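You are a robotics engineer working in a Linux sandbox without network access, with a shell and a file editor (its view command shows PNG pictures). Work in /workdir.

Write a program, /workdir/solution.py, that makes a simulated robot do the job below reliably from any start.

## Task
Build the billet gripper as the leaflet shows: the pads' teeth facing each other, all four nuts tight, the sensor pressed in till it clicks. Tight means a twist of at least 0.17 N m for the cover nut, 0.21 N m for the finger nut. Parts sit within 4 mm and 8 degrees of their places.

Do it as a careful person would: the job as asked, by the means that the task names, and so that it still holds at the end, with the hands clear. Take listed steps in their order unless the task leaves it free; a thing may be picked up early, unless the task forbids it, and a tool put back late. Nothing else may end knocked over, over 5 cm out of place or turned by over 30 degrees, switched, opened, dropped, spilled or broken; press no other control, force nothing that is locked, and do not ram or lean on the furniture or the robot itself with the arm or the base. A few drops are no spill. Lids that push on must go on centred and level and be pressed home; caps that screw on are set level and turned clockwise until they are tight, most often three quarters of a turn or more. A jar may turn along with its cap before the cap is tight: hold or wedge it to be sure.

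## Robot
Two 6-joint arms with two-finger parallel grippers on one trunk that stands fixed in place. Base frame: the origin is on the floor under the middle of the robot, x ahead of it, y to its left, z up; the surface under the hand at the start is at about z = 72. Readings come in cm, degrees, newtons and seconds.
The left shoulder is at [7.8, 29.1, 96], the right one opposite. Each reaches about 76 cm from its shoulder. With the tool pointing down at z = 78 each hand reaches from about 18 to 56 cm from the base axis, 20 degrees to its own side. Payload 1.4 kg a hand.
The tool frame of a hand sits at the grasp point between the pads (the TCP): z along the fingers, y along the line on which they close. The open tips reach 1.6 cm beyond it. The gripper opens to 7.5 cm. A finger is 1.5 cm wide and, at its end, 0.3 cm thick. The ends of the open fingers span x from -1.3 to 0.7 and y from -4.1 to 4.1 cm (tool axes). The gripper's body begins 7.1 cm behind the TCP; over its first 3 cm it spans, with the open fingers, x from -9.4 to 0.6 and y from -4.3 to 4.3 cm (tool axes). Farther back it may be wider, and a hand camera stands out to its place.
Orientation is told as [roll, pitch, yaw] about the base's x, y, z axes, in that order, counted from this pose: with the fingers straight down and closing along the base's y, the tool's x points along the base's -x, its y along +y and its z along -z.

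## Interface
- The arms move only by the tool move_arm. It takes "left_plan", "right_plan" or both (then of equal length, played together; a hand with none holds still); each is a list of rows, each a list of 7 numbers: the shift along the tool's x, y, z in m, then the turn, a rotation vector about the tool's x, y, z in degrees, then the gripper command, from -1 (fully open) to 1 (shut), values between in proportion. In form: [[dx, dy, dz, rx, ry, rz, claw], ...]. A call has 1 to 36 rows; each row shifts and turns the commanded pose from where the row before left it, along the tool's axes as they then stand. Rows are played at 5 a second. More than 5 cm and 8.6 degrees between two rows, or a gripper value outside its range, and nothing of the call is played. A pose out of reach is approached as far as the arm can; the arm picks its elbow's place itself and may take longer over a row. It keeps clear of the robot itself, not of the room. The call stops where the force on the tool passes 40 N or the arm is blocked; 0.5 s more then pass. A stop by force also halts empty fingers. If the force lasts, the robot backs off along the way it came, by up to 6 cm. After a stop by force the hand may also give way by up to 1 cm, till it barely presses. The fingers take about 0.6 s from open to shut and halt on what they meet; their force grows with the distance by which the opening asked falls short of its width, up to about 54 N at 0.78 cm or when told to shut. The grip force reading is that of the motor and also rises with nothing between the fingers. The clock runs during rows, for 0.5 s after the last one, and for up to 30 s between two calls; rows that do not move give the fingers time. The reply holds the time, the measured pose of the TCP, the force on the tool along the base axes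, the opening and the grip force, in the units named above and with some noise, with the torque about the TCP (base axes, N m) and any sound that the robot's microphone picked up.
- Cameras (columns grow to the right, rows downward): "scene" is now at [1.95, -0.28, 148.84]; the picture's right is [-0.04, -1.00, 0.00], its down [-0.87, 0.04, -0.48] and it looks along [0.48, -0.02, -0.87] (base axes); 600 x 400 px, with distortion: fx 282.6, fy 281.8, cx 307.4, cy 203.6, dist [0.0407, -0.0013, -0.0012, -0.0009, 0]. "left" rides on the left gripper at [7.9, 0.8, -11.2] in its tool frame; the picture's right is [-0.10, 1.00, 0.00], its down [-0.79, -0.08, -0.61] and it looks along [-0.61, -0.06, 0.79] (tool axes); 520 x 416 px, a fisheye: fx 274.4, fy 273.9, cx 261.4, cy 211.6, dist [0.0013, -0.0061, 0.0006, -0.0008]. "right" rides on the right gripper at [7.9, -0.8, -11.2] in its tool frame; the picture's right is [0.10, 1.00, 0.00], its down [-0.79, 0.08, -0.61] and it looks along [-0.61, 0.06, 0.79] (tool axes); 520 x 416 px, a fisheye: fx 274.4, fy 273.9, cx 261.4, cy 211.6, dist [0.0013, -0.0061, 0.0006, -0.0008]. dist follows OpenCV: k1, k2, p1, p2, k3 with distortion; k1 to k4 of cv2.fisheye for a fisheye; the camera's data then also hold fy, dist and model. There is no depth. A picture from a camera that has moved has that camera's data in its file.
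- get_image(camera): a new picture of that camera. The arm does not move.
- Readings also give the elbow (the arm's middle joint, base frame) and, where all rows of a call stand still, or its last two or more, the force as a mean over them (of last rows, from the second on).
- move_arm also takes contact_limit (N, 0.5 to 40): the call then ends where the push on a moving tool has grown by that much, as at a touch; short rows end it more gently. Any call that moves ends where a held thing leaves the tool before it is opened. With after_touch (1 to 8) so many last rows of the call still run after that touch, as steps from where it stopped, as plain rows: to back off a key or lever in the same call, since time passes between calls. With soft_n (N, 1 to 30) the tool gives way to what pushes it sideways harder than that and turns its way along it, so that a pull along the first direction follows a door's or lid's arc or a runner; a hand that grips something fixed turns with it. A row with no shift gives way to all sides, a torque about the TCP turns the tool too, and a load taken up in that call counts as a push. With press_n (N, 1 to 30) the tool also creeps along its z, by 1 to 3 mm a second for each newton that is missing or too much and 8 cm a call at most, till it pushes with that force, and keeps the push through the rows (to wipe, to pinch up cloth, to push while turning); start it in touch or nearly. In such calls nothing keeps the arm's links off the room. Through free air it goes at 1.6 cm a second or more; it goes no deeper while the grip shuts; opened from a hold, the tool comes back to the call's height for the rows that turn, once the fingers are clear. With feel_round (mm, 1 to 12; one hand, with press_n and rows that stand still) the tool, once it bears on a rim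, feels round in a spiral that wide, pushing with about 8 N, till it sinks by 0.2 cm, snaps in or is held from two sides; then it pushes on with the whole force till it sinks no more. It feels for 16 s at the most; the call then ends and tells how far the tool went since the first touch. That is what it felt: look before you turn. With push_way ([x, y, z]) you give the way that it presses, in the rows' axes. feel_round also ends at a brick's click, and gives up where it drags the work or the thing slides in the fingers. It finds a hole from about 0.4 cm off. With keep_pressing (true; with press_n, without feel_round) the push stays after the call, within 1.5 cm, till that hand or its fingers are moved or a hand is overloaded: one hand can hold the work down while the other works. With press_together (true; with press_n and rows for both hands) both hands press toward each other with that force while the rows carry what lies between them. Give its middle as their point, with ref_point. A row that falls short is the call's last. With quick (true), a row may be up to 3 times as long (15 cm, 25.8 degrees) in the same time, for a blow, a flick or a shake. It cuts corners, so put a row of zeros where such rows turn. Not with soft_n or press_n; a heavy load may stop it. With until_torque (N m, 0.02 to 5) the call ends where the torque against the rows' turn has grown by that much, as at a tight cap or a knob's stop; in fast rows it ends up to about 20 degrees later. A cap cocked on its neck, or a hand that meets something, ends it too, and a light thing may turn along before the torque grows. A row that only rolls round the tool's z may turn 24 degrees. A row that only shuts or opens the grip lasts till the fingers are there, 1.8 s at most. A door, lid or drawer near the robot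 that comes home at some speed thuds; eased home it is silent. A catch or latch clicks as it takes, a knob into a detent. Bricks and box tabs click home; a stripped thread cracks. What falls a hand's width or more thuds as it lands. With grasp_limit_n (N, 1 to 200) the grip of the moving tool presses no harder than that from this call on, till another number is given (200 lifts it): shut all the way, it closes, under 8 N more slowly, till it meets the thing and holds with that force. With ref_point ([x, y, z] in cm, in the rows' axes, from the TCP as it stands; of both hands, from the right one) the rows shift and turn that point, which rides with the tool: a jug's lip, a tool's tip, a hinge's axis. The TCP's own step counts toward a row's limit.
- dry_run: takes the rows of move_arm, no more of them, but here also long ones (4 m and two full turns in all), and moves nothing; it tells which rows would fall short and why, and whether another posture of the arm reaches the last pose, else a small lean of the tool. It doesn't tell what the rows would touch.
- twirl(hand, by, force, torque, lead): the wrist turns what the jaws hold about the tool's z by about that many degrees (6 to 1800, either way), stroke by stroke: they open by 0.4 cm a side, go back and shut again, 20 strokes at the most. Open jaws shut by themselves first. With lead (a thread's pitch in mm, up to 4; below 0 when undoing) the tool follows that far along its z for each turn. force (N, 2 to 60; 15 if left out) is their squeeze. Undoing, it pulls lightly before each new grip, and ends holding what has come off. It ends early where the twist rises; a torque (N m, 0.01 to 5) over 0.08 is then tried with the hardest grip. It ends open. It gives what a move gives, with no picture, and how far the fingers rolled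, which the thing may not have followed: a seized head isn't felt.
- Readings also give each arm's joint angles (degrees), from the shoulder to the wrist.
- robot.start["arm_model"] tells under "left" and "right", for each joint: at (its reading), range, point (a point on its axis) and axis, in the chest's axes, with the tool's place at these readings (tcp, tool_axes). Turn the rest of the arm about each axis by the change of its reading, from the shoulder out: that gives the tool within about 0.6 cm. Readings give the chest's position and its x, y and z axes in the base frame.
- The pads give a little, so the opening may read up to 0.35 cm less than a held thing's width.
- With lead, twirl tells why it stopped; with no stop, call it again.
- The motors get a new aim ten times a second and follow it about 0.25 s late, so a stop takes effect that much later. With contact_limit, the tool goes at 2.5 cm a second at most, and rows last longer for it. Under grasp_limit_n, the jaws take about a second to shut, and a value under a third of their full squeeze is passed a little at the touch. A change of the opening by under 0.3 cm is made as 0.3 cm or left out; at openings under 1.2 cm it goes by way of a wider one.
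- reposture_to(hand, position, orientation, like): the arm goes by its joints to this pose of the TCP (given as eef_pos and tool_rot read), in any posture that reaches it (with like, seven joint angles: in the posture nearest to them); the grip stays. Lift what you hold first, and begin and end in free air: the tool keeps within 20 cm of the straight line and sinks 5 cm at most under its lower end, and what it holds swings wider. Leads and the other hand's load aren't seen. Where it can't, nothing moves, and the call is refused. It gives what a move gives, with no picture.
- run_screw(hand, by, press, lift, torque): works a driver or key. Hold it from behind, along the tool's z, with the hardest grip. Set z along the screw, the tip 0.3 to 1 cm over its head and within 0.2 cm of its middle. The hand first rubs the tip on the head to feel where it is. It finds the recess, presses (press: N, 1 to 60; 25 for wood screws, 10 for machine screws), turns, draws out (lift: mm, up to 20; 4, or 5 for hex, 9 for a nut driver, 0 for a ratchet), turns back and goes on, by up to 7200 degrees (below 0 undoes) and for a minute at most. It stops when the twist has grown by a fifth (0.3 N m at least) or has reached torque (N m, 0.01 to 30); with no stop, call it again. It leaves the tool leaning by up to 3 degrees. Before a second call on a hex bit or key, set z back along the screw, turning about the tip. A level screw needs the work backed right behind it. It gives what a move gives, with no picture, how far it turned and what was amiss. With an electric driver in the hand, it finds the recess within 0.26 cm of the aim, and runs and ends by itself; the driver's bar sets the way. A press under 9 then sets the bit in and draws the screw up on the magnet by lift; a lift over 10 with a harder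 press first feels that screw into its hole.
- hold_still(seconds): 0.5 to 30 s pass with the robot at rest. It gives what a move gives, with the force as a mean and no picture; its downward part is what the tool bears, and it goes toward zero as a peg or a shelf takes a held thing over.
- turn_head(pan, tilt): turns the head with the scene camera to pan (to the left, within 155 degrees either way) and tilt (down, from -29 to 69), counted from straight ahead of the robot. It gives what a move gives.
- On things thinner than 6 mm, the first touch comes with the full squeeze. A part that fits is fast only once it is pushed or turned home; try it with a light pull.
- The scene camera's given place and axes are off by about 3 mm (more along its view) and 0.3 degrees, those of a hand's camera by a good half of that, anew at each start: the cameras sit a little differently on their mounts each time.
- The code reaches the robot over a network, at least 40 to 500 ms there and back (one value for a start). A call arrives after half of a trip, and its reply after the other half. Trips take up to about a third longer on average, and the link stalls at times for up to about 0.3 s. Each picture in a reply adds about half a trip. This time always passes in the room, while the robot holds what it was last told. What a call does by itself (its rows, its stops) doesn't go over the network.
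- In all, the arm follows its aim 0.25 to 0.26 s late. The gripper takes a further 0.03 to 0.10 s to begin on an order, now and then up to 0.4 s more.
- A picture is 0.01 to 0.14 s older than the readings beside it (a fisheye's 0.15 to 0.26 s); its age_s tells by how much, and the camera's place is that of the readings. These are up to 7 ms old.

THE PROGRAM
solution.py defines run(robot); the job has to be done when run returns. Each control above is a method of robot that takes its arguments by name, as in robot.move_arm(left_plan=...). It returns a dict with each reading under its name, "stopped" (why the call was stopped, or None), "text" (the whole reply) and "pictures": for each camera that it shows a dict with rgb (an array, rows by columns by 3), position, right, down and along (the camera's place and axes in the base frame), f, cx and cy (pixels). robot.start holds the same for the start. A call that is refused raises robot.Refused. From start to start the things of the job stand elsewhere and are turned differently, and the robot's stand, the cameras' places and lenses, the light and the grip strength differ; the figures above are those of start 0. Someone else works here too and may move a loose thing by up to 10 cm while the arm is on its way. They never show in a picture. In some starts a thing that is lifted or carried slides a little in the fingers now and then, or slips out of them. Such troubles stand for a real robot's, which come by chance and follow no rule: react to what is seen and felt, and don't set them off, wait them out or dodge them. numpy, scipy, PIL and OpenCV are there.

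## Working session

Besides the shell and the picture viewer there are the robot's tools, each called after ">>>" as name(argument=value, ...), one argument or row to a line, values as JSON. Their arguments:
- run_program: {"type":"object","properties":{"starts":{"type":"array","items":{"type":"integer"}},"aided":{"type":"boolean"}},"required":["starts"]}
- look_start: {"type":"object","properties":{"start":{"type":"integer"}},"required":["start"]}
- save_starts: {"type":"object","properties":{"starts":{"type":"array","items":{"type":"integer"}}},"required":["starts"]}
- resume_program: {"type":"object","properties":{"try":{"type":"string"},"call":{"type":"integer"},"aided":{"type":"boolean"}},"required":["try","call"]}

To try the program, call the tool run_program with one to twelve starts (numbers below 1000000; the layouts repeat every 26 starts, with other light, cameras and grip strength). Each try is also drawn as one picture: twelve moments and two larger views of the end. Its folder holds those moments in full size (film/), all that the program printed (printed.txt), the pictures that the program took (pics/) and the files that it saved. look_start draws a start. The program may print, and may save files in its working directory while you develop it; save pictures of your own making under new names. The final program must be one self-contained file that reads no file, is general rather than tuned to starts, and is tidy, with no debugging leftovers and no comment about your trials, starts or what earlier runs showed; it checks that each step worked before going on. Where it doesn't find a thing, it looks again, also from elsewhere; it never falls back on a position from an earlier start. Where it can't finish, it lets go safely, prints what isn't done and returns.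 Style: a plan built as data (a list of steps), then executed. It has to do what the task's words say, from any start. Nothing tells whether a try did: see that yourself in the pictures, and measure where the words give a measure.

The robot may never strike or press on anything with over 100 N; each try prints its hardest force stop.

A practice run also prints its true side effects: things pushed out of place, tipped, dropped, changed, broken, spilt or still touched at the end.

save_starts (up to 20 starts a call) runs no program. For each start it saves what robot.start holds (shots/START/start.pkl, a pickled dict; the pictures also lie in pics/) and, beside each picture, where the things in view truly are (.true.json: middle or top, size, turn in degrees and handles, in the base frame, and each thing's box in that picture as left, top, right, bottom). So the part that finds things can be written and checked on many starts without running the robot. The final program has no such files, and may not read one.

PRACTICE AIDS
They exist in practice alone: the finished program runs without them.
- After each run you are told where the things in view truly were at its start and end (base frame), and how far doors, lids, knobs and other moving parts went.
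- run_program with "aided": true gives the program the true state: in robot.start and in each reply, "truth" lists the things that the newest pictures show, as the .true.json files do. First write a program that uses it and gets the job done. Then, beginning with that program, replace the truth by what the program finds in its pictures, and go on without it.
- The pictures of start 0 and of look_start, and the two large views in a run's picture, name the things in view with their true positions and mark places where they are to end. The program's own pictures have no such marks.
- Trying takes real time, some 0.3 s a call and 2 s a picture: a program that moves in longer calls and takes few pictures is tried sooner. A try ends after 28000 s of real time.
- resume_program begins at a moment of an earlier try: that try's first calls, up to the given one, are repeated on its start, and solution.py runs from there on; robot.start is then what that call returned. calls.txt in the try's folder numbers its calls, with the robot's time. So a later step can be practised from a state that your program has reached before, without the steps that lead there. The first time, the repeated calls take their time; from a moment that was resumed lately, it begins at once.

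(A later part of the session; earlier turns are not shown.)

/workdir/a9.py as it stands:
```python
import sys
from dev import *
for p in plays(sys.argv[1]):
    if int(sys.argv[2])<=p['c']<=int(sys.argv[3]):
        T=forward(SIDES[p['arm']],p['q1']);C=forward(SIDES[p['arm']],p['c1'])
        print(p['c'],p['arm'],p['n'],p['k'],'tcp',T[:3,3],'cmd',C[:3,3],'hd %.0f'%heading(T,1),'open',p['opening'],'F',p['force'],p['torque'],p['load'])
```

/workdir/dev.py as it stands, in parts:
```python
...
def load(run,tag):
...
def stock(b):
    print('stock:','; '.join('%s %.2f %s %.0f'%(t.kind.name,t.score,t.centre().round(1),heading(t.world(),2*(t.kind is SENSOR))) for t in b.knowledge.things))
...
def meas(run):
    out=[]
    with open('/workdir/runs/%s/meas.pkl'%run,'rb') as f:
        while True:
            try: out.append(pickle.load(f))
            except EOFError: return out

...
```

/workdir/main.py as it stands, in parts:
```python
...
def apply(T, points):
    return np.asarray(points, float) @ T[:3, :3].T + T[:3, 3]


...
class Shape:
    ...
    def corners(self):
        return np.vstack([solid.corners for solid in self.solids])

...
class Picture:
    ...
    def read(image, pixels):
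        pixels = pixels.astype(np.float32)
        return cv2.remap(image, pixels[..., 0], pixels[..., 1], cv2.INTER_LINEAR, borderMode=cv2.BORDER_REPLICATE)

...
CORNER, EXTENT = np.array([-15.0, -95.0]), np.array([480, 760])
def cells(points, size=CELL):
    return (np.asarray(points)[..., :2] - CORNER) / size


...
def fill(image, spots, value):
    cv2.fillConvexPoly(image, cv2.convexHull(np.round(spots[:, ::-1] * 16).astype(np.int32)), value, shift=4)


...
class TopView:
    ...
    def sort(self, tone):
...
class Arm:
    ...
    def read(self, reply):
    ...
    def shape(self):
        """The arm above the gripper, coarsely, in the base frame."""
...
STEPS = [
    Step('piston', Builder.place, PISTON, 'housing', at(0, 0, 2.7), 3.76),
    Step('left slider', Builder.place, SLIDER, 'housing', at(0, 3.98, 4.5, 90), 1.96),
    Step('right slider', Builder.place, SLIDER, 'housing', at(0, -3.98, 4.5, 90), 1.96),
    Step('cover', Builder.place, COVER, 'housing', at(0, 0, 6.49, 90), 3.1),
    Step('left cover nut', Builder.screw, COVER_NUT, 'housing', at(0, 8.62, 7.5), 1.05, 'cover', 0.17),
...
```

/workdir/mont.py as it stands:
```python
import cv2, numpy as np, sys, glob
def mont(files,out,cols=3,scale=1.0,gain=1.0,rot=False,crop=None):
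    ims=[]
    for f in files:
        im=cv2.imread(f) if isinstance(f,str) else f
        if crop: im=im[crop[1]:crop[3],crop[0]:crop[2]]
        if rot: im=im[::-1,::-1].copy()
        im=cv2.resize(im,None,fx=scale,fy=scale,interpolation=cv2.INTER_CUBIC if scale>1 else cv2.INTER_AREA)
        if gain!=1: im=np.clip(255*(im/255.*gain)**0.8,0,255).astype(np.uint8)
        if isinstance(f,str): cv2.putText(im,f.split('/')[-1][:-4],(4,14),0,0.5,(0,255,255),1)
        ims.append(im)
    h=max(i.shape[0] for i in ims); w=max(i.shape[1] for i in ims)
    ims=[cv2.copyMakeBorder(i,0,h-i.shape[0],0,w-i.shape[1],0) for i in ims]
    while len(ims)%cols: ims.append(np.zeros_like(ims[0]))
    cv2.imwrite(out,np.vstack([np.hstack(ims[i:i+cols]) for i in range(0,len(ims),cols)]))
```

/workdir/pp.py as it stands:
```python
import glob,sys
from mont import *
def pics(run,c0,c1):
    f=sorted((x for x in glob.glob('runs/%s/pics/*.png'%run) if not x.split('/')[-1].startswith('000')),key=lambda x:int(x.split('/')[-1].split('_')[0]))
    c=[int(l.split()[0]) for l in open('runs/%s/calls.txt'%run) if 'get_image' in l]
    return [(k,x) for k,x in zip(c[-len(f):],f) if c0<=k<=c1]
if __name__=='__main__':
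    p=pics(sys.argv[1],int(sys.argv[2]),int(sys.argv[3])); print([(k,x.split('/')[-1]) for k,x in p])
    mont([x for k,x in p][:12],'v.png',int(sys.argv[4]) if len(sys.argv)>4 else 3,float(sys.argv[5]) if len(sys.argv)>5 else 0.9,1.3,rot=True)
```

```bash
cd /workdir && cat > t45.py <<'E'
from dev import *
import glob,re,collections
# qualities of the last measurement of the step's kind before each "saved k"
Q=collections.defaultdict(list)
for run in sorted(glob.glob('runs/07[2-8]_start*')):
    if not os.path.exists(run+'/log.txt'): continue
    M=[m for m in meas(run[5:]) if not m['held']]
    for k,c in re.findall(r'== saved (\d+) at call (\d+)',open(run+'/log.txt').read()):
        k,c=int(k),int(c)
        if not k: continue
        ms=[m for m in M if m['c']<=c and m['kind']==STEPS[k-1].kind.name]
        Q[STEPS[k-1].kind.name].append((round(ms[-1]['quality'],2),run[5:],ms[-1]['c']))
for k,v in Q.items():
    v.sort(); print(k,len(v),'median',v[len(v)//2][0],[(float(a),b,c) for a,b,c in v[:5]])
E
python t45.py
```

```text
piston 46 median 0.71 [(0.65, '077_start98', 128), (0.65, '078_start100', 75), (0.67, '076_start81', 127), (0.67, '077_start91', 91), (0.68, '076_start86', 82)]
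slider 92 median 0.63 [(0.52, '074_start78', 212), (0.52, '076_start88', 141), (0.53, '076_start86', 146), (0.53, '077_start94', 122), (0.53, '077_start99', 200)]
cover 46 median 0.77 [(0.7, '074_start73', 280), (0.73, '076_start82', 299), (0.74, '076_start88', 217), (0.74, '077_start99', 235), (0.75, '074_start70', 261)]
cover nut 92 median 0.66 [(0.59, '072_start70', 750), (0.59, '076_start86', 535), (0.6, '078_start100', 513), (0.61, '072_start58', 384), (0.61, '074_start73', 444)]
finger 90 median 0.73 [(0.47, '072_start70', 1440), (0.57, '076_start87', 829), (0.63, '072_start61', 756), (0.65, '077_start96', 822), (0.67, '076_start82', 741)]
finger nut 87 median 0.74 [(0.67, '076_start87', 1016), (0.68, '076_start82', 1014), (0.69, '072_start70', 1911), (0.69, '076_start87', 1219), (0.69, '077_start92', 781)]
pad 86 median 0.77 [(0.47, '078_start103', 1096), (0.7, '074_start77', 1161), (0.71, '076_start86', 1032), (0.72, '076_start88', 848), (0.73, '074_start77', 1075)]
sensor 43 median 0.64 [(0.56, '072_start70', 2119), (0.56, '078_start100', 1040), (0.57, '076_start87', 1389), (0.59, '078_start103', 1260), (0.6, '076_start82', 1373)]
```

```bash
cd /workdir && sed -n '/Done: right cover nut/,$p' runs/078_start108/log.txt | grep -v "dry_run" | cut -c1-220 | awk '!/search finger/ || n++<22' | head -90; sed -n 1,6p runs/078_start108/log.txt | cut -c1-900
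```

```text
Done: right cover nut.
== saved 6 at call 779 time 1503.2 real 968
   TRUE cover nut [55.8, 2.6, 80.3] 51.0 0
   TRUE cover nut [55.8, -14.6, 80.3] 160.0 0
#781 support True [ 0.    0.03 -0.07] [0.14 0.13 0.09]
#783 carry finger right 1.59 final Grip(point=(0, 3.96, 0.95), across=90, width=2.78, cost=0, skew=0, short=0, endwise=False) 35.05 35.24
#790 pick miss [-0.03  0.07  0.04  0.45  0.06 -0.02]
#791 closed 2.74 2.78
#793 hold 0.49 [48.57 45.51]
#795 hover [-0.29  0.05  3.45  0.05  0.81  0.63]
#796 watch [True] [-0.28 -0.    3.43  0.06  0.87  0.6 ]
#807 watch [True, True] [-0.18  0.    3.46  0.01  0.76  0.04]
#807 hold 0.47 [48.34 45.27]
#811 watch [True, True] [-0.11 -0.01  3.01  0.08  0.3   0.14]
#812 poise [0.08 0.1 ]
#816 tap [0. 0.] [-0.05 -0.05  0.05] [0.05 0.04 0.12] [-0.12 -0.07  1.81 -0.4   0.79  0.12]
#817 down [ 0.07 -0.    0.17  0.09 -0.19  0.06]
#818 down [ 0.07  0.03  0.1   0.09 -0.21 -0.06]
Done: left finger.
== saved 7 at call 822 time 1567.8 real 1010
   TRUE gripper finger [54.4, 44.9, 72.8] 114.0 0
   TRUE gripper finger [51.8, -2.0, 80.3] -90.0 6
#827 support True [-0.06 -0.03 -0.1 ] [0.13 0.14 0.1 ]
#832 search finger [ 35. -10.  72.] True []
#834 search finger [ 45. -10.  72.] True []
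#836 search finger [65. -5. 72.] True []
#840 search finger [30.  0. 72.] True []
#844 search finger [ 35. -20.  72.] True []
#846 search finger [50. -5. 72.] True []
#848 search finger [ 45. -20.  72.] True []
#852 search finger [35.  5. 72.] True []
#854 search finger [65.  5. 72.] True []
#858 search finger [ 60. -20.  72.] True []
#862 search finger [40. 10. 72.] True []
#866 search finger [ 25. -55.  72.] True []
#868 search finger [ 70. -20.  72.] True []
#870 search finger [ 35. -30.  72.] True []
#874 search finger [55. 15. 72.] True []
#876 search finger [45. 15. 72.] True []
#878 search finger [75. 10. 72.] True []
#880 search finger [60. 20. 72.] True []
#884 search finger [ 55. -35.  72.] True []
#886 search finger [ 80. -25.  72.] True []
#888 search finger [ 45. -35.  72.] True []
#890 search finger [ 70. -35.  72.] True []
Trouble: no finger is to be seen.
== saved t942 at call 942 time 1882.9 real 1169
#949 support True [-0.04 -0.02 -0.11] [0.13 0.14 0.1 ]
Trouble: no finger is to be seen.
== saved t1062 at call 1062 time 2202.3 real 1378
  #1069 r sees slider q0.55 n32 blur 1.5 surprise 0.6
#1069 support True [-0.08 -0.03 -0.11] [0.13 0.14 0.09]
Trouble: no finger is to be seen.
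== saved t1182 at call 1182 time 2519.3 real 1527
#1189 support True [-0.1  -0.05 -0.1 ] [0.13 0.14 0.09]
Trouble: no finger is to be seen.
== saved t1300 at call 1300 time 2829.4 real 1668
#1307 support True [-0.08 -0.09 -0.1 ] [0.14 0.14 0.09]
Trouble: no finger is to be seen.
== saved t1420 at call 1420 time 3142.9 real 1805
#1427 support True [-0.06 -0.05 -0.1 ] [0.14 0.14 0.09]
Trouble: no finger is to be seen.
== saved t1544 at call 1544 time 3469.3 real 1954
  #1551 r sees slider q0.55 n60 blur 1.5 surprise 0.3
#1551 support True [-0.05 -0.02 -0.11] [0.13 0.13 0.09]
Trouble: no finger is to be seen.
== saved t1664 at call 1664 time 3782.0 real 2107
  #1671 r sees slider q0.54 n62 blur 1.5 surprise 0.7
#1671 support True [-0.07 -0.03 -0.1 ] [0.13 0.13 0.09]
Trouble: no finger is to be seen.
== saved t1786 at call 1786 time 4098.6 real 2253
#1793 support True [-0.07 -0.08 -0.1 ] [0.14 0.14 0.09]
Trouble: no finger is to be seen.
== saved t1906 at call 1906 time 4411.1 real 2409
#1913 support True [-0.06 -0.07 -0.1 ] [0.14 0.14 0.09]
Trouble: no finger is to be seen.
== saved t2030 at call 2030 time 4724.5 real 2576
Not done: right finger, left finger nut, right finger nut, left pad, right pad, sensor (gave up after 10 tries).
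== saved 0 at call 39 time 95.4 real 62
stock: housing 1.00 [55.9 -6.1 76.2] -0; cover 0.86 [46.7 26.1 72.3] 12; finger nut 0.84 [ 33.5 -21.6  72.6] 0; finger nut 0.82 [ 67.4 -14.5  72.6] 0; pad 0.81 [ 44.8 -10.7  72.6] -25; pad 0.80 [ 72.5 -29.8  72.6] 18; cover nut 0.79 [39.5 -4.9 72.5] 0; piston 0.78 [56.1 17.  75.2] 0; cover nut 0.77 [ 54.6 -25.2  72.5] 0; finger 0.74 [34.2 -9.4 72.7] 7; slider 0.69 [ 46.1 -26.8  74.6] 50; finger 0.69 [67.1 14.  72.7] -168; sensor 0.69 [ 39.1 -29.   72.7] -5; block 0.62 [ 52.3 -39.1  72.9] 1; slider 0.56 [ 44.6 -48.4  74.6] 144
#46 carry finger none
#48 carry finger left 13.75 relay Grip(point=(0, -2.74, 1.45), across=-30, width=0.46, cost=6, skew=0, short=None, endwise=False) 40.02 40.0
Trouble: the left hand does not get down to its place.
== saved t54 at call 54 time 143.1 real 143
```

View /workdir/runs/078_start108/film.png

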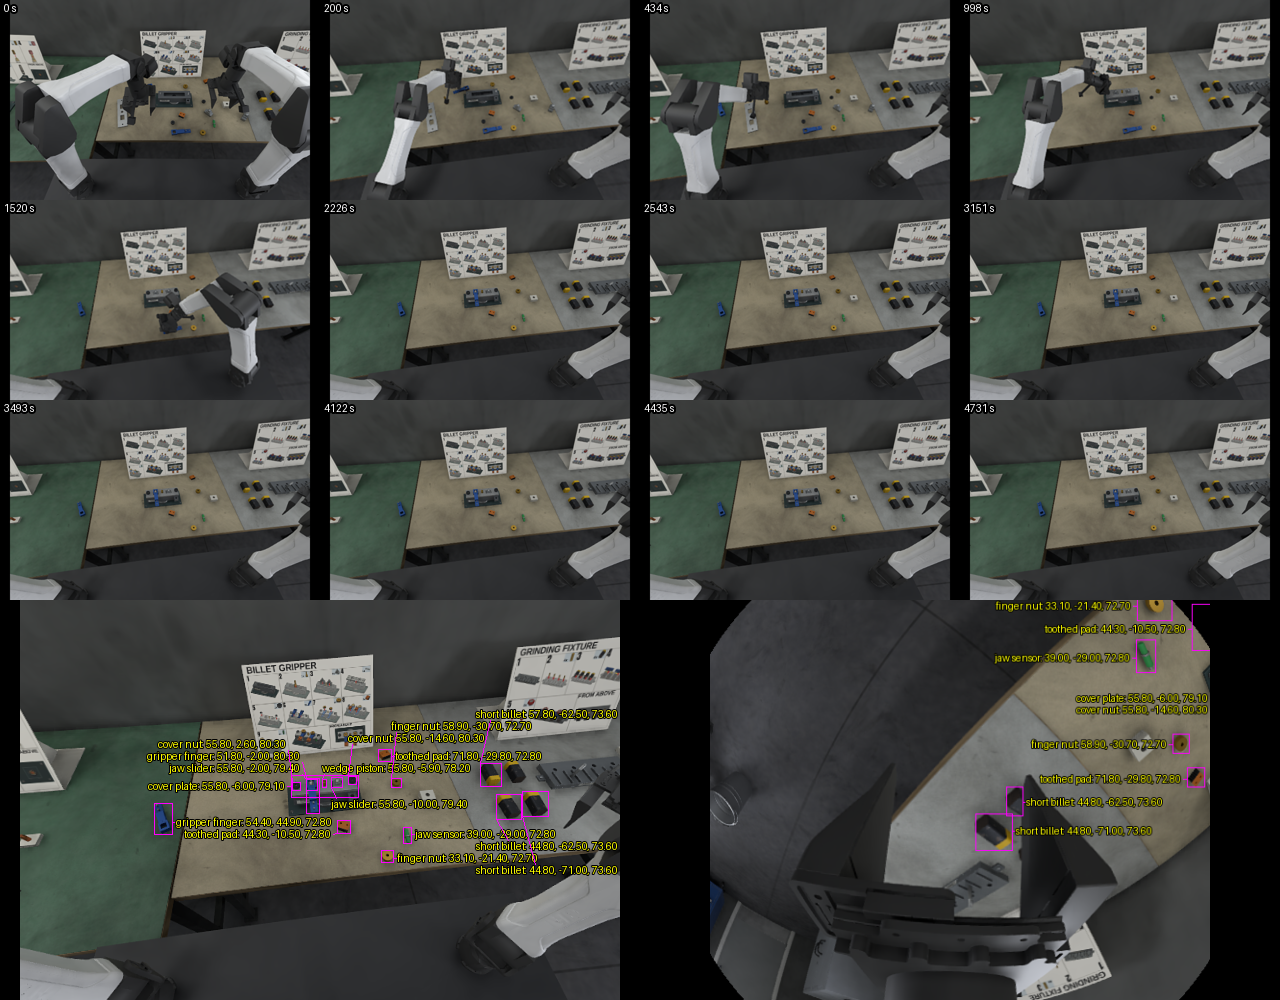

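```bash
cd /workdir && sed -n '3,/Done: piston/p' runs/078_start108/log.txt | grep -v "dry_run" | cut -c1-220 | head -50; cat > t46.py <<'E'
from dev import *
main.trace=lambda *a:None
b=load('078_start108','1'); stock(b)
im=np.zeros((*EXTENT,3),np.uint8); im[b.allowed]=(80,80,80); im[b.top]=(120,200,220); im[b.paper]=255
for t in b.knowledge.things: fill(im,cells(apply(t.pose,t.kind.shape.corners())),(0,0,255))
cv2.imwrite('v.png',im[::-1,::-1])
E
python t46.py
```

```text
#46 carry finger none
#48 carry finger left 13.75 relay Grip(point=(0, -2.74, 1.45), across=-30, width=0.46, cost=6, skew=0, short=None, endwise=False) 40.02 40.0
Trouble: the left hand does not get down to its place.
== saved t54 at call 54 time 143.1 real 143
#67 carry finger left 14.5 relay Grip(point=(0, -2.74, 1.45), across=-30, width=0.46, cost=6, skew=0, short=None, endwise=False) 35.03 35.0
#76 reach again [-0.31 -0.18 -0.77] [-0.42  0.03 -0.25] [-0.7, 0.6, 2.6]
#81 pick miss [-0.28  0.02 -0.1   0.38  1.03 -0.23]
#82 closed 0.36 0.46
  #84 l sees finger(held) q0.58 n262 blur 2.0 surprise 6.3
  #84 l sees finger(held) q0.70 n258 blur 6.2 surprise 6.6
  #84 l sees finger(held) q0.70 n257 blur 6.6 surprise 6.7
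  #84 l sees finger(held) q0.70 n257 blur 8.9 surprise 5.7
#95 carry finger nut right 4.05 relay Grip(point=(0, 0, 1.05), across=0, width=3.2, cost=0, skew=0, short=0, endwise=False) 40.0 40.0
#106 pick miss [-0.07 -0.02 -0.05  0.26  0.35  0.24]
#107 closed 3.08 3.2
#120 carry piston none
#125 carry piston none
#130 search piston [55. 15. 72.] True []
#132 search piston [60. 10. 72.] True [0.85]
#134 carry piston none
#139 search piston [55. 15. 72.] True []
#141 search piston [60. 10. 72.] True [0.84]
#143 carry piston none
   #144 move_arm: ['heard: thud']
#148 search piston [55. 15. 72.] True [0.83]
#150 carry piston left 1.68 final Grip(point=(0, 0, 5.4), across=0, width=1.1, cost=0, skew=0, short=0, endwise=False) 45.01 45.01
#156 pick miss [ 0.08  0.02 -0.04 -0.43 -0.11 -0.4 ]
#157 closed 1.1 1.1
#159 hold 1.22 [9.14 9.11]
#160 hover [-0.28  0.21  4.79  0.46  0.52 -0.01]
#161 watch [True] [-0.18  0.25  4.8   0.29  0.06  0.07]
#172 watch [True, True] [-0.26  0.22  4.85  0.37  0.17  0.06]
#172 hold 1.2 [9.1  9.07]
#176 watch [True, True] [-0.05  0.02  4.27  0.28  0.12 -0.04]
#177 poise [0.09 0.1 ]
#181 tap [0. 0.] [ 0.04 -0.01 -0.04] [ 0.06 -0.07  0.02] [-0.1   0.06  3.1   0.67  0.42  0.02]
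#182 down [-0.02 -0.02  1.71  0.31  0.07 -0.03]
#183 down [-0.05  0.01  0.11  0.31 -0.07 -0.04]
Done: piston.
stock: housing 1.00 [55.9 -6.  76.2] -0; cover 0.87 [46.5 26.2 72.3] 11; finger nut 0.83 [ 33.1 -21.5  72.6] 0; finger nut 0.83 [ 58.9 -30.7  72.6] 0; pad 0.82 [ 44.5 -10.7  72.6] -26; pad 0.80 [ 72.  -29.8  72.6] 18; cover nut 0.78 [39.1 -4.8 72.5] 0; cover nut 0.76 [ 54.2 -25.2  72.5] 0; finger 0.74 [33.8 -9.3 72.7] 6; slider 0.69 [ 45.7 -26.7  74.6] 50; sensor 0.68 [ 38.7 -28.9  72.6] -4; block 0.59 [ 51.7 -39.1  72.9] 0; slider 0.55 [ 44.  -48.3  74.6] 144; piston 0.84 [55.9 -6.  78. ] -0
```

View /workdir/v.png

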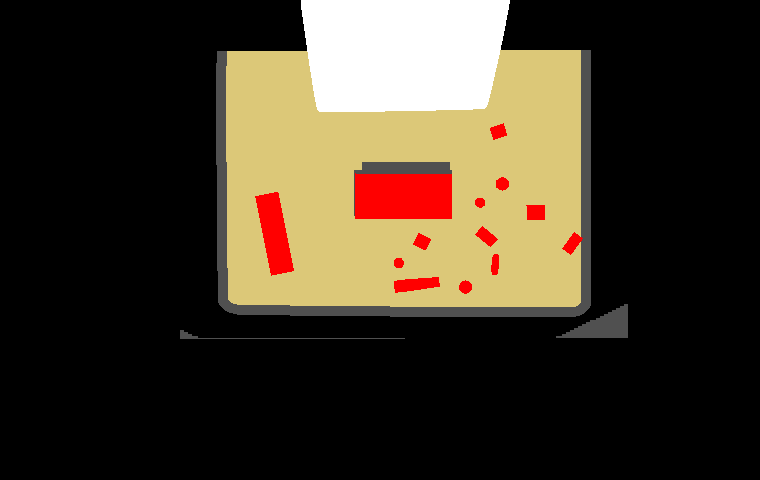

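```bash
cd /workdir && python a9.py 078_start108 46 146 | cut -c1-170 | grep left; python pp.py 078_start108 75 146 5 0.55
```

```text
47 left 3 {'pace': 1.0, 'wait': 3} tcp [57.78 11.1  82.84] cmd [57.87 10.88 83.58] hd 69 open 7.5 F [5.6, -1.1, -1.3] [0.02, 0.02, -0.04] None
49 left 4 {'pace': 1.0, 'wait': 3} tcp [63.5  10.44 76.07] cmd [63.23 10.78 74.84] hd 74 open 4.5 F [-0.1, -0.2, 0.6] [0.02, 0.05, -0.02] None
51 left 1 {'pace': 0.4, 'wait': 1} tcp [63.72 10.75 75.86] cmd [63.58 11.17 74.96] hd 75 open 2.11 F [0.5, 0.7, 1.0] [0.01, 0.07, -0.01] None
53 left 2 {} tcp [64.01 10.53 74.58] cmd [63.76 10.73 73.21] hd 74 open 2.11 F [-7.8, 2.8, 3.8] [0.05, 0.01, 0.0] None
56 left 6 {'wait': 2} tcp [65.28  9.97 78.27] cmd [65.2   9.99 77.72] hd 74 open 2.11 F [-5.5, 2.2, 0.2] [0.03, -0.04, 0.03] None
58 left 2 {'pace': 1.0, 'wait': 0} tcp [22.38 53.25 99.09] cmd [22.05 53.01 99.34] hd 144 open 2.11 F [1.8, 3.5, 2.1] [-0.01, -0.04, -0.01] None
66 left 2 {'pace': 1.0, 'wait': 3} tcp [57.77 11.85 83.84] cmd [58.25 11.78 83.56] hd 59 open 7.5 F [-7.2, 2.0, 0.0] [0.02, 0.01, -0.04] None
68 left 3 {'pace': 1.0, 'wait': 3} tcp [63.88 10.73 76.22] cmd [63.43 10.77 74.94] hd 74 open 4.5 F [0.0, 0.3, 0.8] [0.02, 0.06, -0.07] None
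70 left 1 {'pace': 0.4, 'wait': 1} tcp [63.65 10.6  75.71] cmd [63.3  10.38 74.94] hd 73 open 2.11 F [-1.6, 1.3, 1.0] [0.05, 0.0, 0.0] None
71 left 1 {'pace': 0.4, 'wait': 1} tcp [63.83 10.53 75.77] cmd [63.54 10.3  75.04] hd 74 open 2.11 F [-0.4, 0.1, 1.1] [0.03, -0.01, 0.01] None
73 left 2 {} tcp [64.16 10.67 74.49] cmd [63.52 10.75 72.85] hd 74 open 2.11 F [-7.4, 2.0, 2.7] [-0.01, 0.0, -0.05] None
74 left 1 {'pace': 0.4, 'wait': 1} tcp [64.22 10.51 74.02] cmd [63.06 10.46 71.9 ] hd 74 open 2.11 F [1.7, 0.8, 2.9] [0.04, 0.06, -0.03] None
75 left 1 {'pace': 0.4, 'wait': 1} tcp [64.24 10.48 73.96] cmd [62.43 10.51 71.67] hd 74 open 2.09 F [3.3, -0.7, 2.6] [0.08, 0.03, 0.01] None
76 left 1 {'pace': 0.4, 'wait': 1} tcp [64.23 10.48 73.93] cmd [61.96 10.54 71.51] hd 74 open 2.09 F [-0.7, 0.6, 2.6] [0.01, -0.1, 0.02] None
77 left 2 {'wait': 1} tcp [63.8  10.79 75.35] cmd [64.36 10.46 76.97] hd 74 open 2.11 F [5.0, -0.2, -2.2] [-0.04, -0.02, 0.02] None
78 left 2 {} tcp [64.14 10.46 74.06] cmd [63.14 10.44 72.22] hd 74 open 2.11 F [6.4, -1.0, 1.0] [-0.01, 0.11, -0.03] None
79 left 1 {'pace': 0.4, 'wait': 1} tcp [64.09 10.44 73.82] cmd [62.78 10.33 71.89] hd 74 open 2.11 F [4.0, 0.0, 5.1] [0.01, -0.02, -0.01] None
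80 left 1 {'pace': 0.4, 'wait': 1} tcp [64.09 10.43 73.79] cmd [62.51 10.36 71.79] hd 74 open 2.11 F [-0.3, 1.7, 5.0] [0.0, -0.03, -0.03] None
81 left 1 {'pace': 0.4, 'wait': 1} tcp [64.08 10.43 73.79] cmd [62.23 10.38 71.7 ] hd 74 open 2.11 F [0.1, 0.4, 3.9] [-0.01, -0.09, 0.0] None
82 left 0 {'wait': 2, 'grasp_limit_n': 200} tcp [64.06 10.36 73.79] cmd [62.23 10.38 71.7 ] hd 74 open 0.36 F [1.6, 0.8, 3.3] [0.07, 0.03, 0.03] None
83 left 3 {'wait': 2} tcp [63.99 10.59 75.89] cmd [64.9  10.27 78.22] hd 74 open 0.36 F [0.8, -0.2, -3.3] [0.01, 0.0, -0.02] finger
85 left 22 {'pace': 0.6, 'wait': 3} tcp [33.31  7.83 76.75] cmd [33.4   7.77 76.59] hd 54 open 0.36 F [0.7, 0.2, 1.3] [0.05, 0.03, -0.06] finger
87 left 2 {} tcp [33.24  7.86 74.33] cmd [33.52  7.61 74.23] hd 54 open 0.36 F [1.0, 0.6, 0.4] [0.06, 0.02, -0.04] finger
88 left 3 {} tcp [33.31  7.8  73.78] cmd [33.61  7.53 73.64] hd 54 open 0.36 F [-2.0, 1.6, 2.3] [0.0, 0.03, -0.04] finger
90 left 0 {'wait': 2, 'grasp_limit_n': 200} tcp [33.67  7.52 74.  ] cmd [33.31  7.8  73.78] hd 54 open 1.77 F [0.9, -0.4, 0.0] [0.05, 0.02, -0.01] None
91 left 3 {'wait': 2} tcp [33.44  7.82 76.59] cmd [34.03  7.29 77.47] hd 54 open 1.77 F [-0.3, 0.8, -3.7] [-0.01, -0.09, 0.02] None
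92 left 2 {'pace': 1.0, 'wait': 0} tcp [22.09 53.26 98.94] cmd [22.3  53.34 99.06] hd 144 open 1.77 F [-1.5, -2.2, -2.7] [0.13, 0.07, 0.04] None
119 left 2 {'pace': 1.0, 'wait': 3} tcp [52.87 17.73 82.58] cmd [53.24 17.72 83.52] hd 79 open 1.88 F [3.7, -1.9, -1.5] [0.1, 0.03, 0.05] None
121 left 2 {'pace': 1.0, 'wait': 0} tcp [22.42 53.54 98.9 ] cmd [22.2  53.32 99.2 ] hd 144 open 1.88 F [2.2, 2.7, 1.3] [0.03, 0.07, 0.05] None
124 left 2 {'pace': 1.0, 'wait': 3} tcp [52.94 17.84 82.83] cmd [53.26 17.76 83.52] hd 79 open 1.92 F [-1.0, -0.6, -1.1] [0.08, -0.05, -0.02] None
126 left 2 {'pace': 1.0, 'wait': 0} tcp [22.24 53.46 98.88] cmd [22.18 53.31 99.19] hd 144 open 1.92 F [-0.6, -1.2, -2.1] [0.04, 0.04, -0.02] None
129 left 2 {'pace': 1.0, 'wait': 3} tcp [53.56 15.71 79.41] cmd [53.45 15.77 79.17] hd 69 open 1.94 F [-10.7, 3.1, -0.1] [0.0, -0.09, -0.01] None
131 left 3 {'pace': 1.0, 'wait': 3} tcp [54.61 13.28 82.9 ] cmd [54.86 12.91 84.14] hd 58 open 1.94 F [5.5, -1.7, -1.8] [0.05, -0.01, 0.01] None
133 left 3 {'pace': 1.0, 'wait': 3} tcp [52.86 17.95 82.43] cmd [53.26 18.   83.51] hd 79 open 1.96 F [5.7, -1.8, -0.8] [0.03, -0.01, 0.01] None
135 left 2 {'pace': 1.0, 'wait': 0} tcp [22.29 53.39 98.81] cmd [22.23 53.28 99.2 ] hd 144 open 1.96 F [2.0, 2.0, 0.3] [0.02, 0.01, -0.01] None
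138 left 2 {'pace': 1.0, 'wait': 3} tcp [53.5  15.89 79.44] cmd [53.45 15.76 79.18] hd 69 open 1.98 F [4.6, -1.7, -0.5] [0.02, 0.0, 0.04] None
140 left 3 {'pace': 1.0, 'wait': 3} tcp [54.6  13.49 82.98] cmd [54.9  13.08 84.13] hd 59 open 1.98 F [-1.7, 0.0, -0.8] [0.04, 0.02, 0.06] None
142 left 3 {'pace': 1.0, 'wait': 3} tcp [52.86 17.95 82.45] cmd [53.27 18.11 83.5 ] hd 79 open 1.98 F [1.9, -0.7, -1.5] [0.03, 0.04, -0.02] None
144 left 2 {'pace': 1.0, 'wait': 0} tcp [22.36 53.42 99.08] cmd [22.23 53.27 99.22] hd 144 open 7.5 F [2.2, 1.7, 0.1] [0.06, 0.07, 0.05] None
[(84, '104_left.png'), (86, '107_left.png'), (95, '117_right.png'), (97, '119_right.png'), (103, '126_right.png'), (109, '132_right.png'), (111, '135_right.png'), (120, '145_left.png'), (123, '149_scene.png'), (125, '151_left.png'), (128, '155_scene.png'), (130, '157_left.png'), (132, '160_left.png'), (134, '162_left.png'), (137, '166_scene.png'), (139, '168_left.png'), (141, '171_left.png'), (143, '173_left.png'), (146, '176_scene.png')]
```

View /workdir/v.png

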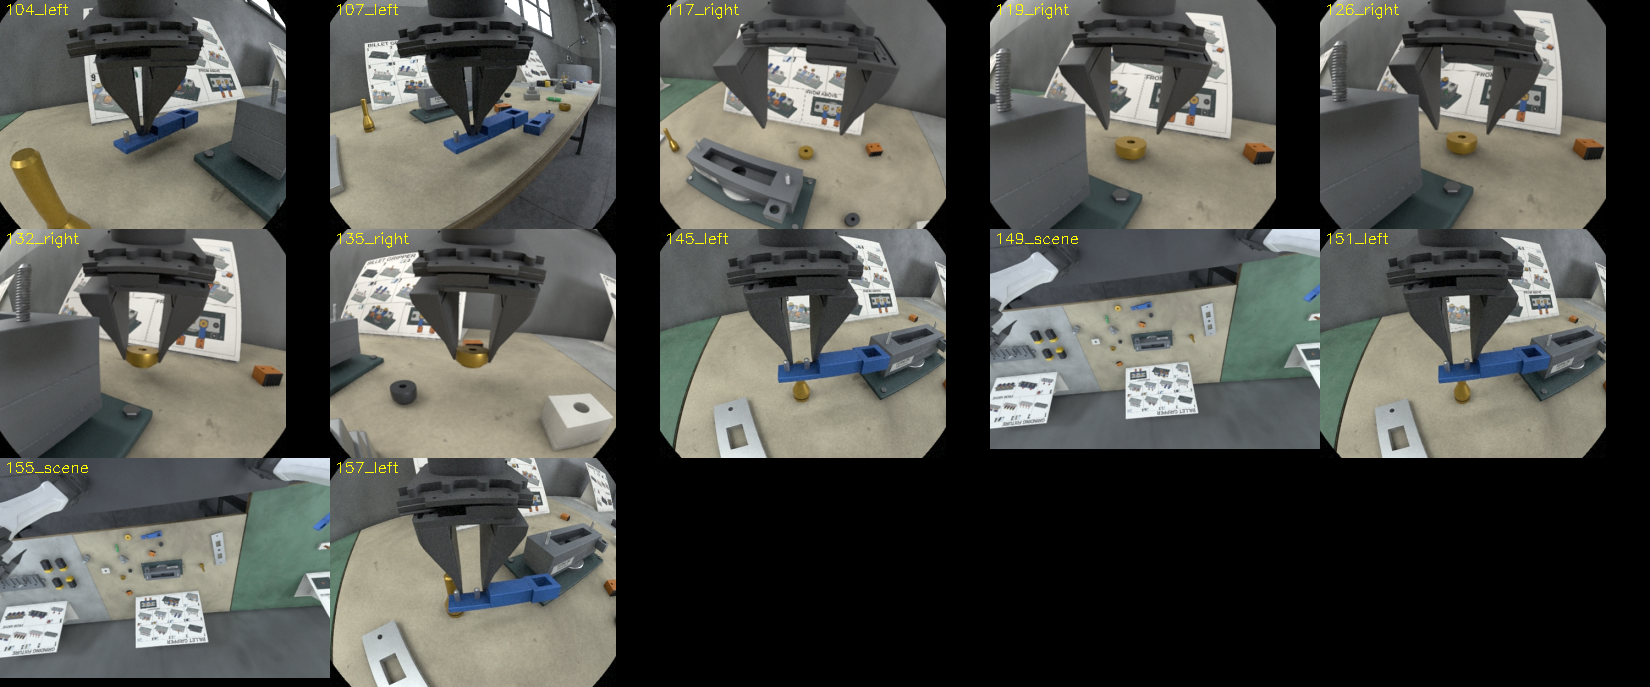

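```bash
cd /workdir && sed -n '2,/Done: right slider/p' runs/078_start107/log.txt | grep -v "dry_run\|TRUE\|watch\|hover\|poise\|#[0-9]* down\|#[0-9]* hold" | cut -c1-200 | head -120
```

```text
  #26 l sees housing q0.75 n457 blur 4.0 surprise 4.8
== saved 0 at call 44 time 99.3 real 67
stock: housing 1.00 [55.8  4.1 76.3] -0; finger nut 0.88 [ 44.3 -25.5  72.7] 0; finger nut 0.87 [ 33.8 -20.7  72.7] 0; pad 0.87 [ 64.1 -32.   72.7] -15; cover 0.84 [57.1 33.2 72.4] 117; cover nut 0.84
#53 search slider [65.  5. 72.] True [0.72 0.39 0.45]
#57 search slider [65. -5. 72.] True [0.67 0.54 0.45]
#61 search slider [50.  5. 72.] True [0.67 0.54 0.45]
#63 search slider [20. 50. 72.] True [0.67 0.54 0.45]
#65 search slider [60. 20. 72.] True [0.67 0.54 0.45]
#69 search slider [50. -5. 72.] True [0.67 0.54 0.45]
#73 search slider [25. 55. 72.] True [0.67 0.54 0.45]
#75 search slider [45. 15. 72.] True [0.67 0.54 0.45]
#77 search slider [75.  5. 72.] True [0.67 0.44]
#79 search slider [20.  5. 72.] True [0.67 0.44]
#81 search slider [35.  5. 72.] True [0.67 0.44]
#85 search slider [20. -5. 72.] True [0.67 0.44]
#87 search slider [ 40. -10.  72.] True [0.67 0.44]
#91 search slider [50. 25. 72.] True [0.67 0.44]
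#93 search slider [65. 25. 72.] True [0.67 0.44]
#97 search slider [ 45. -15.  72.] True [0.67 0.44]
#101 search slider [20. 20. 72.] True [0.67 0.44]
#105 search slider [ 75. -10.  72.] True [0.7  0.47]
#107 search slider [ 60. -20.  72.] True [0.39 0.47]
#111 search slider [75. 20. 72.] True [0.39 0.47]
#115 search slider [ 20. -15.  72.] True [0.39 0.47]
#119 search slider [30. 15. 72.] True [0.39 0.47]
#121 search slider [20. 30. 72.] True [0.39 0.47]
#125 search slider [ 50. -25.  72.] True [0.39 0.47 0.48]
#127 search slider [ 20. -25.  72.] True [0.39 0.47 0.48]
#131 search slider [20. 40. 72.] True [0.39 0.47 0.48]
#133 search slider [55. 35. 72.] True [0.39 0.47 0.48]
#137 search slider [ 70. -25.  72.] True [0.66 0.47 0.48]
#141 search slider [35. 30. 72.] True [0.66 0.47 0.48]
#145 search slider [ 30. -20.  72.] True [0.66 0.47 0.48]
#149 search slider [70. 35. 72.] True [0.66 0.47 0.48]
#153 search slider [ 55. -30.  72.] True [0.66 0.47 0.5 ]
#155 search slider [ 85. -15.  72.] True [0.69 0.47 0.5 ]
#159 search slider [45. 40. 72.] True [0.69 0.47 0.5 ]
#163 search slider [ 20. -45.  72.] True [0.69 0.47 0.5  0.53]
#167 carry sensor left 8.15 relay Grip(point=(0, 0, 3.3), across=0, width=1.42, cost=0, skew=0, short=0, endwise=False) 14.01 14.0
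#174 pick miss [ 0.05 -0.06  0.05 -0.32  0.34  0.19]
#175 closed 1.26 1.42
#186 carry piston left -0.12 final Grip(point=(0, 0, 5.4), across=0, width=1.1, cost=0, skew=0, short=0, endwise=False) 30.0 30.0
#193 pick miss [-0.13  0.07  0.07  0.22  0.32  0.27]
#194 closed 1.09 1.1
#218 tap [0. 0.] [ 0.04 -0.04  0.02] [ 0.17 -0.06  0.01] [-0.06  0.06  3.04  0.41  0.89  0.01]
Done: piston.
== saved 1 at call 225 time 547.9 real 426
#230 carry slider right 4.36 final Grip(point=(0, 0, 3.05), across=90, width=2.74, cost=0, skew=0, short=0, endwise=False) 50.04 50.0
#238 pick miss [-0.   -0.   -0.06 -0.61 -0.21 -0.37]
#239 closed 2.72 2.74
#259 tap [0. 0.] [0.04 0.06 0.12] [0.12 0.14 0.13] [0.   0.03 1.42 0.11 0.42 0.13]
Done: left slider.
== saved 2 at call 264 time 606.6 real 463
  #269 r sees slider q0.27 n172 blur 11.0 surprise 1.8
#269 carry slider none
#287 search slider [ 30. -40.  72.] True [0.53 0.38]
#291 search slider [65.  5. 72.] True [0.44 0.38]
#295 search slider [ 35. -35.  72.] True [0.44 0.44]
#297 search slider [ 20. -40.  72.] True [0.44 0.44]
#299 search slider [65. -5. 72.] True [0.54 0.44]
#301 search slider [ 20. -30.  72.] True [0.54 0.44]
#303 search slider [ 20. -50.  72.] True [0.54 0.44]
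#305 search slider [ 45. -35.  72.] True [0.54 0.44]
#309 search slider [70. 10. 72.] True [0.47 0.44]
#313 search slider [ 30. -25.  72.] True [0.47 0.44]
#317 search slider [50.  5. 72.] True [0.47 0.44]
#319 search slider [20. 50. 72.] True [0.47 0.44]
#321 search slider [60. 20. 72.] True [0.47 0.44]
#325 search slider [50. -5. 72.] True [0.47 0.44]
#329 search slider [25. 55. 72.] True [0.47 0.44]
#331 search slider [45. 15. 72.] True [0.47 0.44]
#333 search slider [20.  5. 72.] True [0.47 0.44]
#337 search slider [ 50. -40.  72.] True [0.47 0.44]
#341 search slider [35.  5. 72.] True [0.47 0.44]
#345 search slider [20. -5. 72.] True [0.47 0.44]
#347 search slider [ 40. -10.  72.] True [0.47 0.44]
#351 search slider [50. 25. 72.] True [0.47 0.44]
#353 search slider [20. 15. 72.] True [0.47 0.44]
#355 search slider [65. 25. 72.] True [0.47 0.44]
#359 search slider [ 45. -15.  72.] True [0.47 0.44]
#361 search slider [ 75. -10.  72.] True [0.53 0.44]
#363 search slider [ 60. -20.  72.] True [0.53 0.44]
#365 search slider [ 20. -15.  72.] True [0.53 0.44]
#369 search slider [35. 20. 72.] True [0.53 0.44]
#371 search slider [20. 30. 72.] True [0.53 0.44]
#373 search slider [70. 30. 72.] True [0.53 0.44]
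#377 search slider [ 50. -25.  72.] True [0.53 0.44 0.5 ]
#381 search slider [20. 40. 72.] True [0.53 0.44 0.5 ]
#385 search slider [ 65. -25.  72.] True [0.53 0.44 0.5 ]
#389 search slider [55. 35. 72.] True [0.53 0.44 0.5 ]
#391 search slider [35. 30. 72.] True [0.53 0.44 0.5 ]
#393 search slider [40. 35. 72.] True [0.53 0.44 0.5 ]
#395 search slider [60. 40. 72.] True [0.53 0.44 0.5 ]
#399 search slider [ 70. -30.  72.] True [0.53 0.44 0.5 ]
#401 search slider [ 90. -10.  72.] True [0.53 0.44 0.5 ]
#405 search slider [45. 40. 72.] True [0.53 0.44 0.5  0.49]
#407 search slider [75. 40. 72.] True [0.53 0.44 0.5  0.49]
#411 search slider [ 85. -25.  72.] True [0.53 0.44 0.5  0.49]
#413 search slider [ 75. -35.  72.] True [0.53 0.44 0.5  0.49]
#417 search slider [90. 35. 72.] True [0.53 0.44 0.5  0.49]
#419 search slider [45. 50. 72.] True [0.53 0.44 0.5  0.49]
#421 search slider [80. 50. 72.] True [0.53 0.44 0.5  0.49]
#425 search slider [ 85. -40.  72.] True [0.53 0.44 0.5  0.49]
#427 carry slider none
#445 carry finger left 7.62 relay Grip(point=(0, 3.96, 0.95), across=90, width=2.78, cost=0, skew=0, short=0, endwise=False) 35.0 35.0
  #447 l sees housing q0.63 n295 blur 1.2 surprise 5.6
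  #447 l sees housing q0.69 n297 blur 3.2 surprise 6.8
  #450 l sees housing q0.68 n285 blur 1.1 surprise 6.5
  #450 l sees housing q0.69 n285 blur 3.6 surprise 6.1
#451 pick miss [ 0.07 -0.01  0.05 -0.19 -0.37 -0.34]
#452 closed 2.73 2.78
  #454 l sees housing q0.67 n287 blur 1.2 surprise 5.7
  #454 l sees housing q0.68 n288 blur 3.2 surprise 6.5
Trouble: no slider is within reach.
== saved t466 at call 466 time 1320.7 real 1039
Trouble: no slider is within reach.
== saved t483 at call 483 time 1418.2 real 1167
#504 search slider [ 55. -30.  72.] True [0.53 0.37 0.53]
#506 search slider [ 60. -25.  72.] True [0.53 0.37 0.53]
#508 search slider [ 45. -25.  72.] True [0.53 0.37 0.53]
```

```bash
cd /workdir; ls; wc -l src/*; cat solution.py | head -20
```

```text
H.pkl
__pycache__
a1.pkl
a1.py
a10.py
a11.py
a12.py
a13.py
a14.py
a15.py
a16.py
a17.py
a18.py
a19.py
a2.py
a20.py
a21.py
a22.py
a23.py
a24.py
a25.py
a26.py
a27.py
a28.py
a29.py
a3.py
a4.py
a5.py
a6.py
a7.py
a8.py
a9.py
ba.py
ba0.py
build.sh
camT.pkl
chk.py
dev.py
devsol.py
dry.pkl
ds.py
e1.py
ed.py
final.py
final_071.py
geo.py
hT.pkl
hT1.0.pkl
hT1.3.pkl
hT1.5.pkl
hT1.8.pkl
hT2.2.pkl
hf.pkl
kin.py
main.py
mksol.py
models.py
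mont.py
mot.py
o1.txt
o2.txt
pic.py
pics
plot.py
pp.py
rf.py
runs
sets.pkl
shots
solution.py
src
src_037
src_041
src_045
src_046
src_053
src_058
src_066
src_070
src_071
src_074
src_076
src_077
start0
t1.py
t10.py
t11.py
t12.py
t13.py
t14.py
t15.py
t16.py
t17.py
t18.py
t19.py
t2.py
t20.py
t21.py
t22.py
t23.py
t24.py
t25.py
t26.py
t27.py
t28.py
t29.py
t3.py
t30.py
t31.py
t32.py
t33.py
t34.py
t35.py
t36.py
t37.py
t38.py
t39.py
t4.py
t40.py
t41.py
t42.py
t43.py
t44.py
t45.py
t46.py
t5.py
t6.py
t7.py
t8.py
t9.py
tr.py
v
v.png
vis.py
   183 src/1_geo.py
   306 src/2_shapes.py
   313 src/3_pictures.py
   400 src/4_state.py
   187 src/5_plan.py
   394 src/6_look.py
   583 src/7_fit.py
   222 src/8_nuts.py
    54 src/9_steps.py
  2642 total
import sys; sys.path.insert(0,"/workdir")
from dev import *
def run(robot): full(robot)
```

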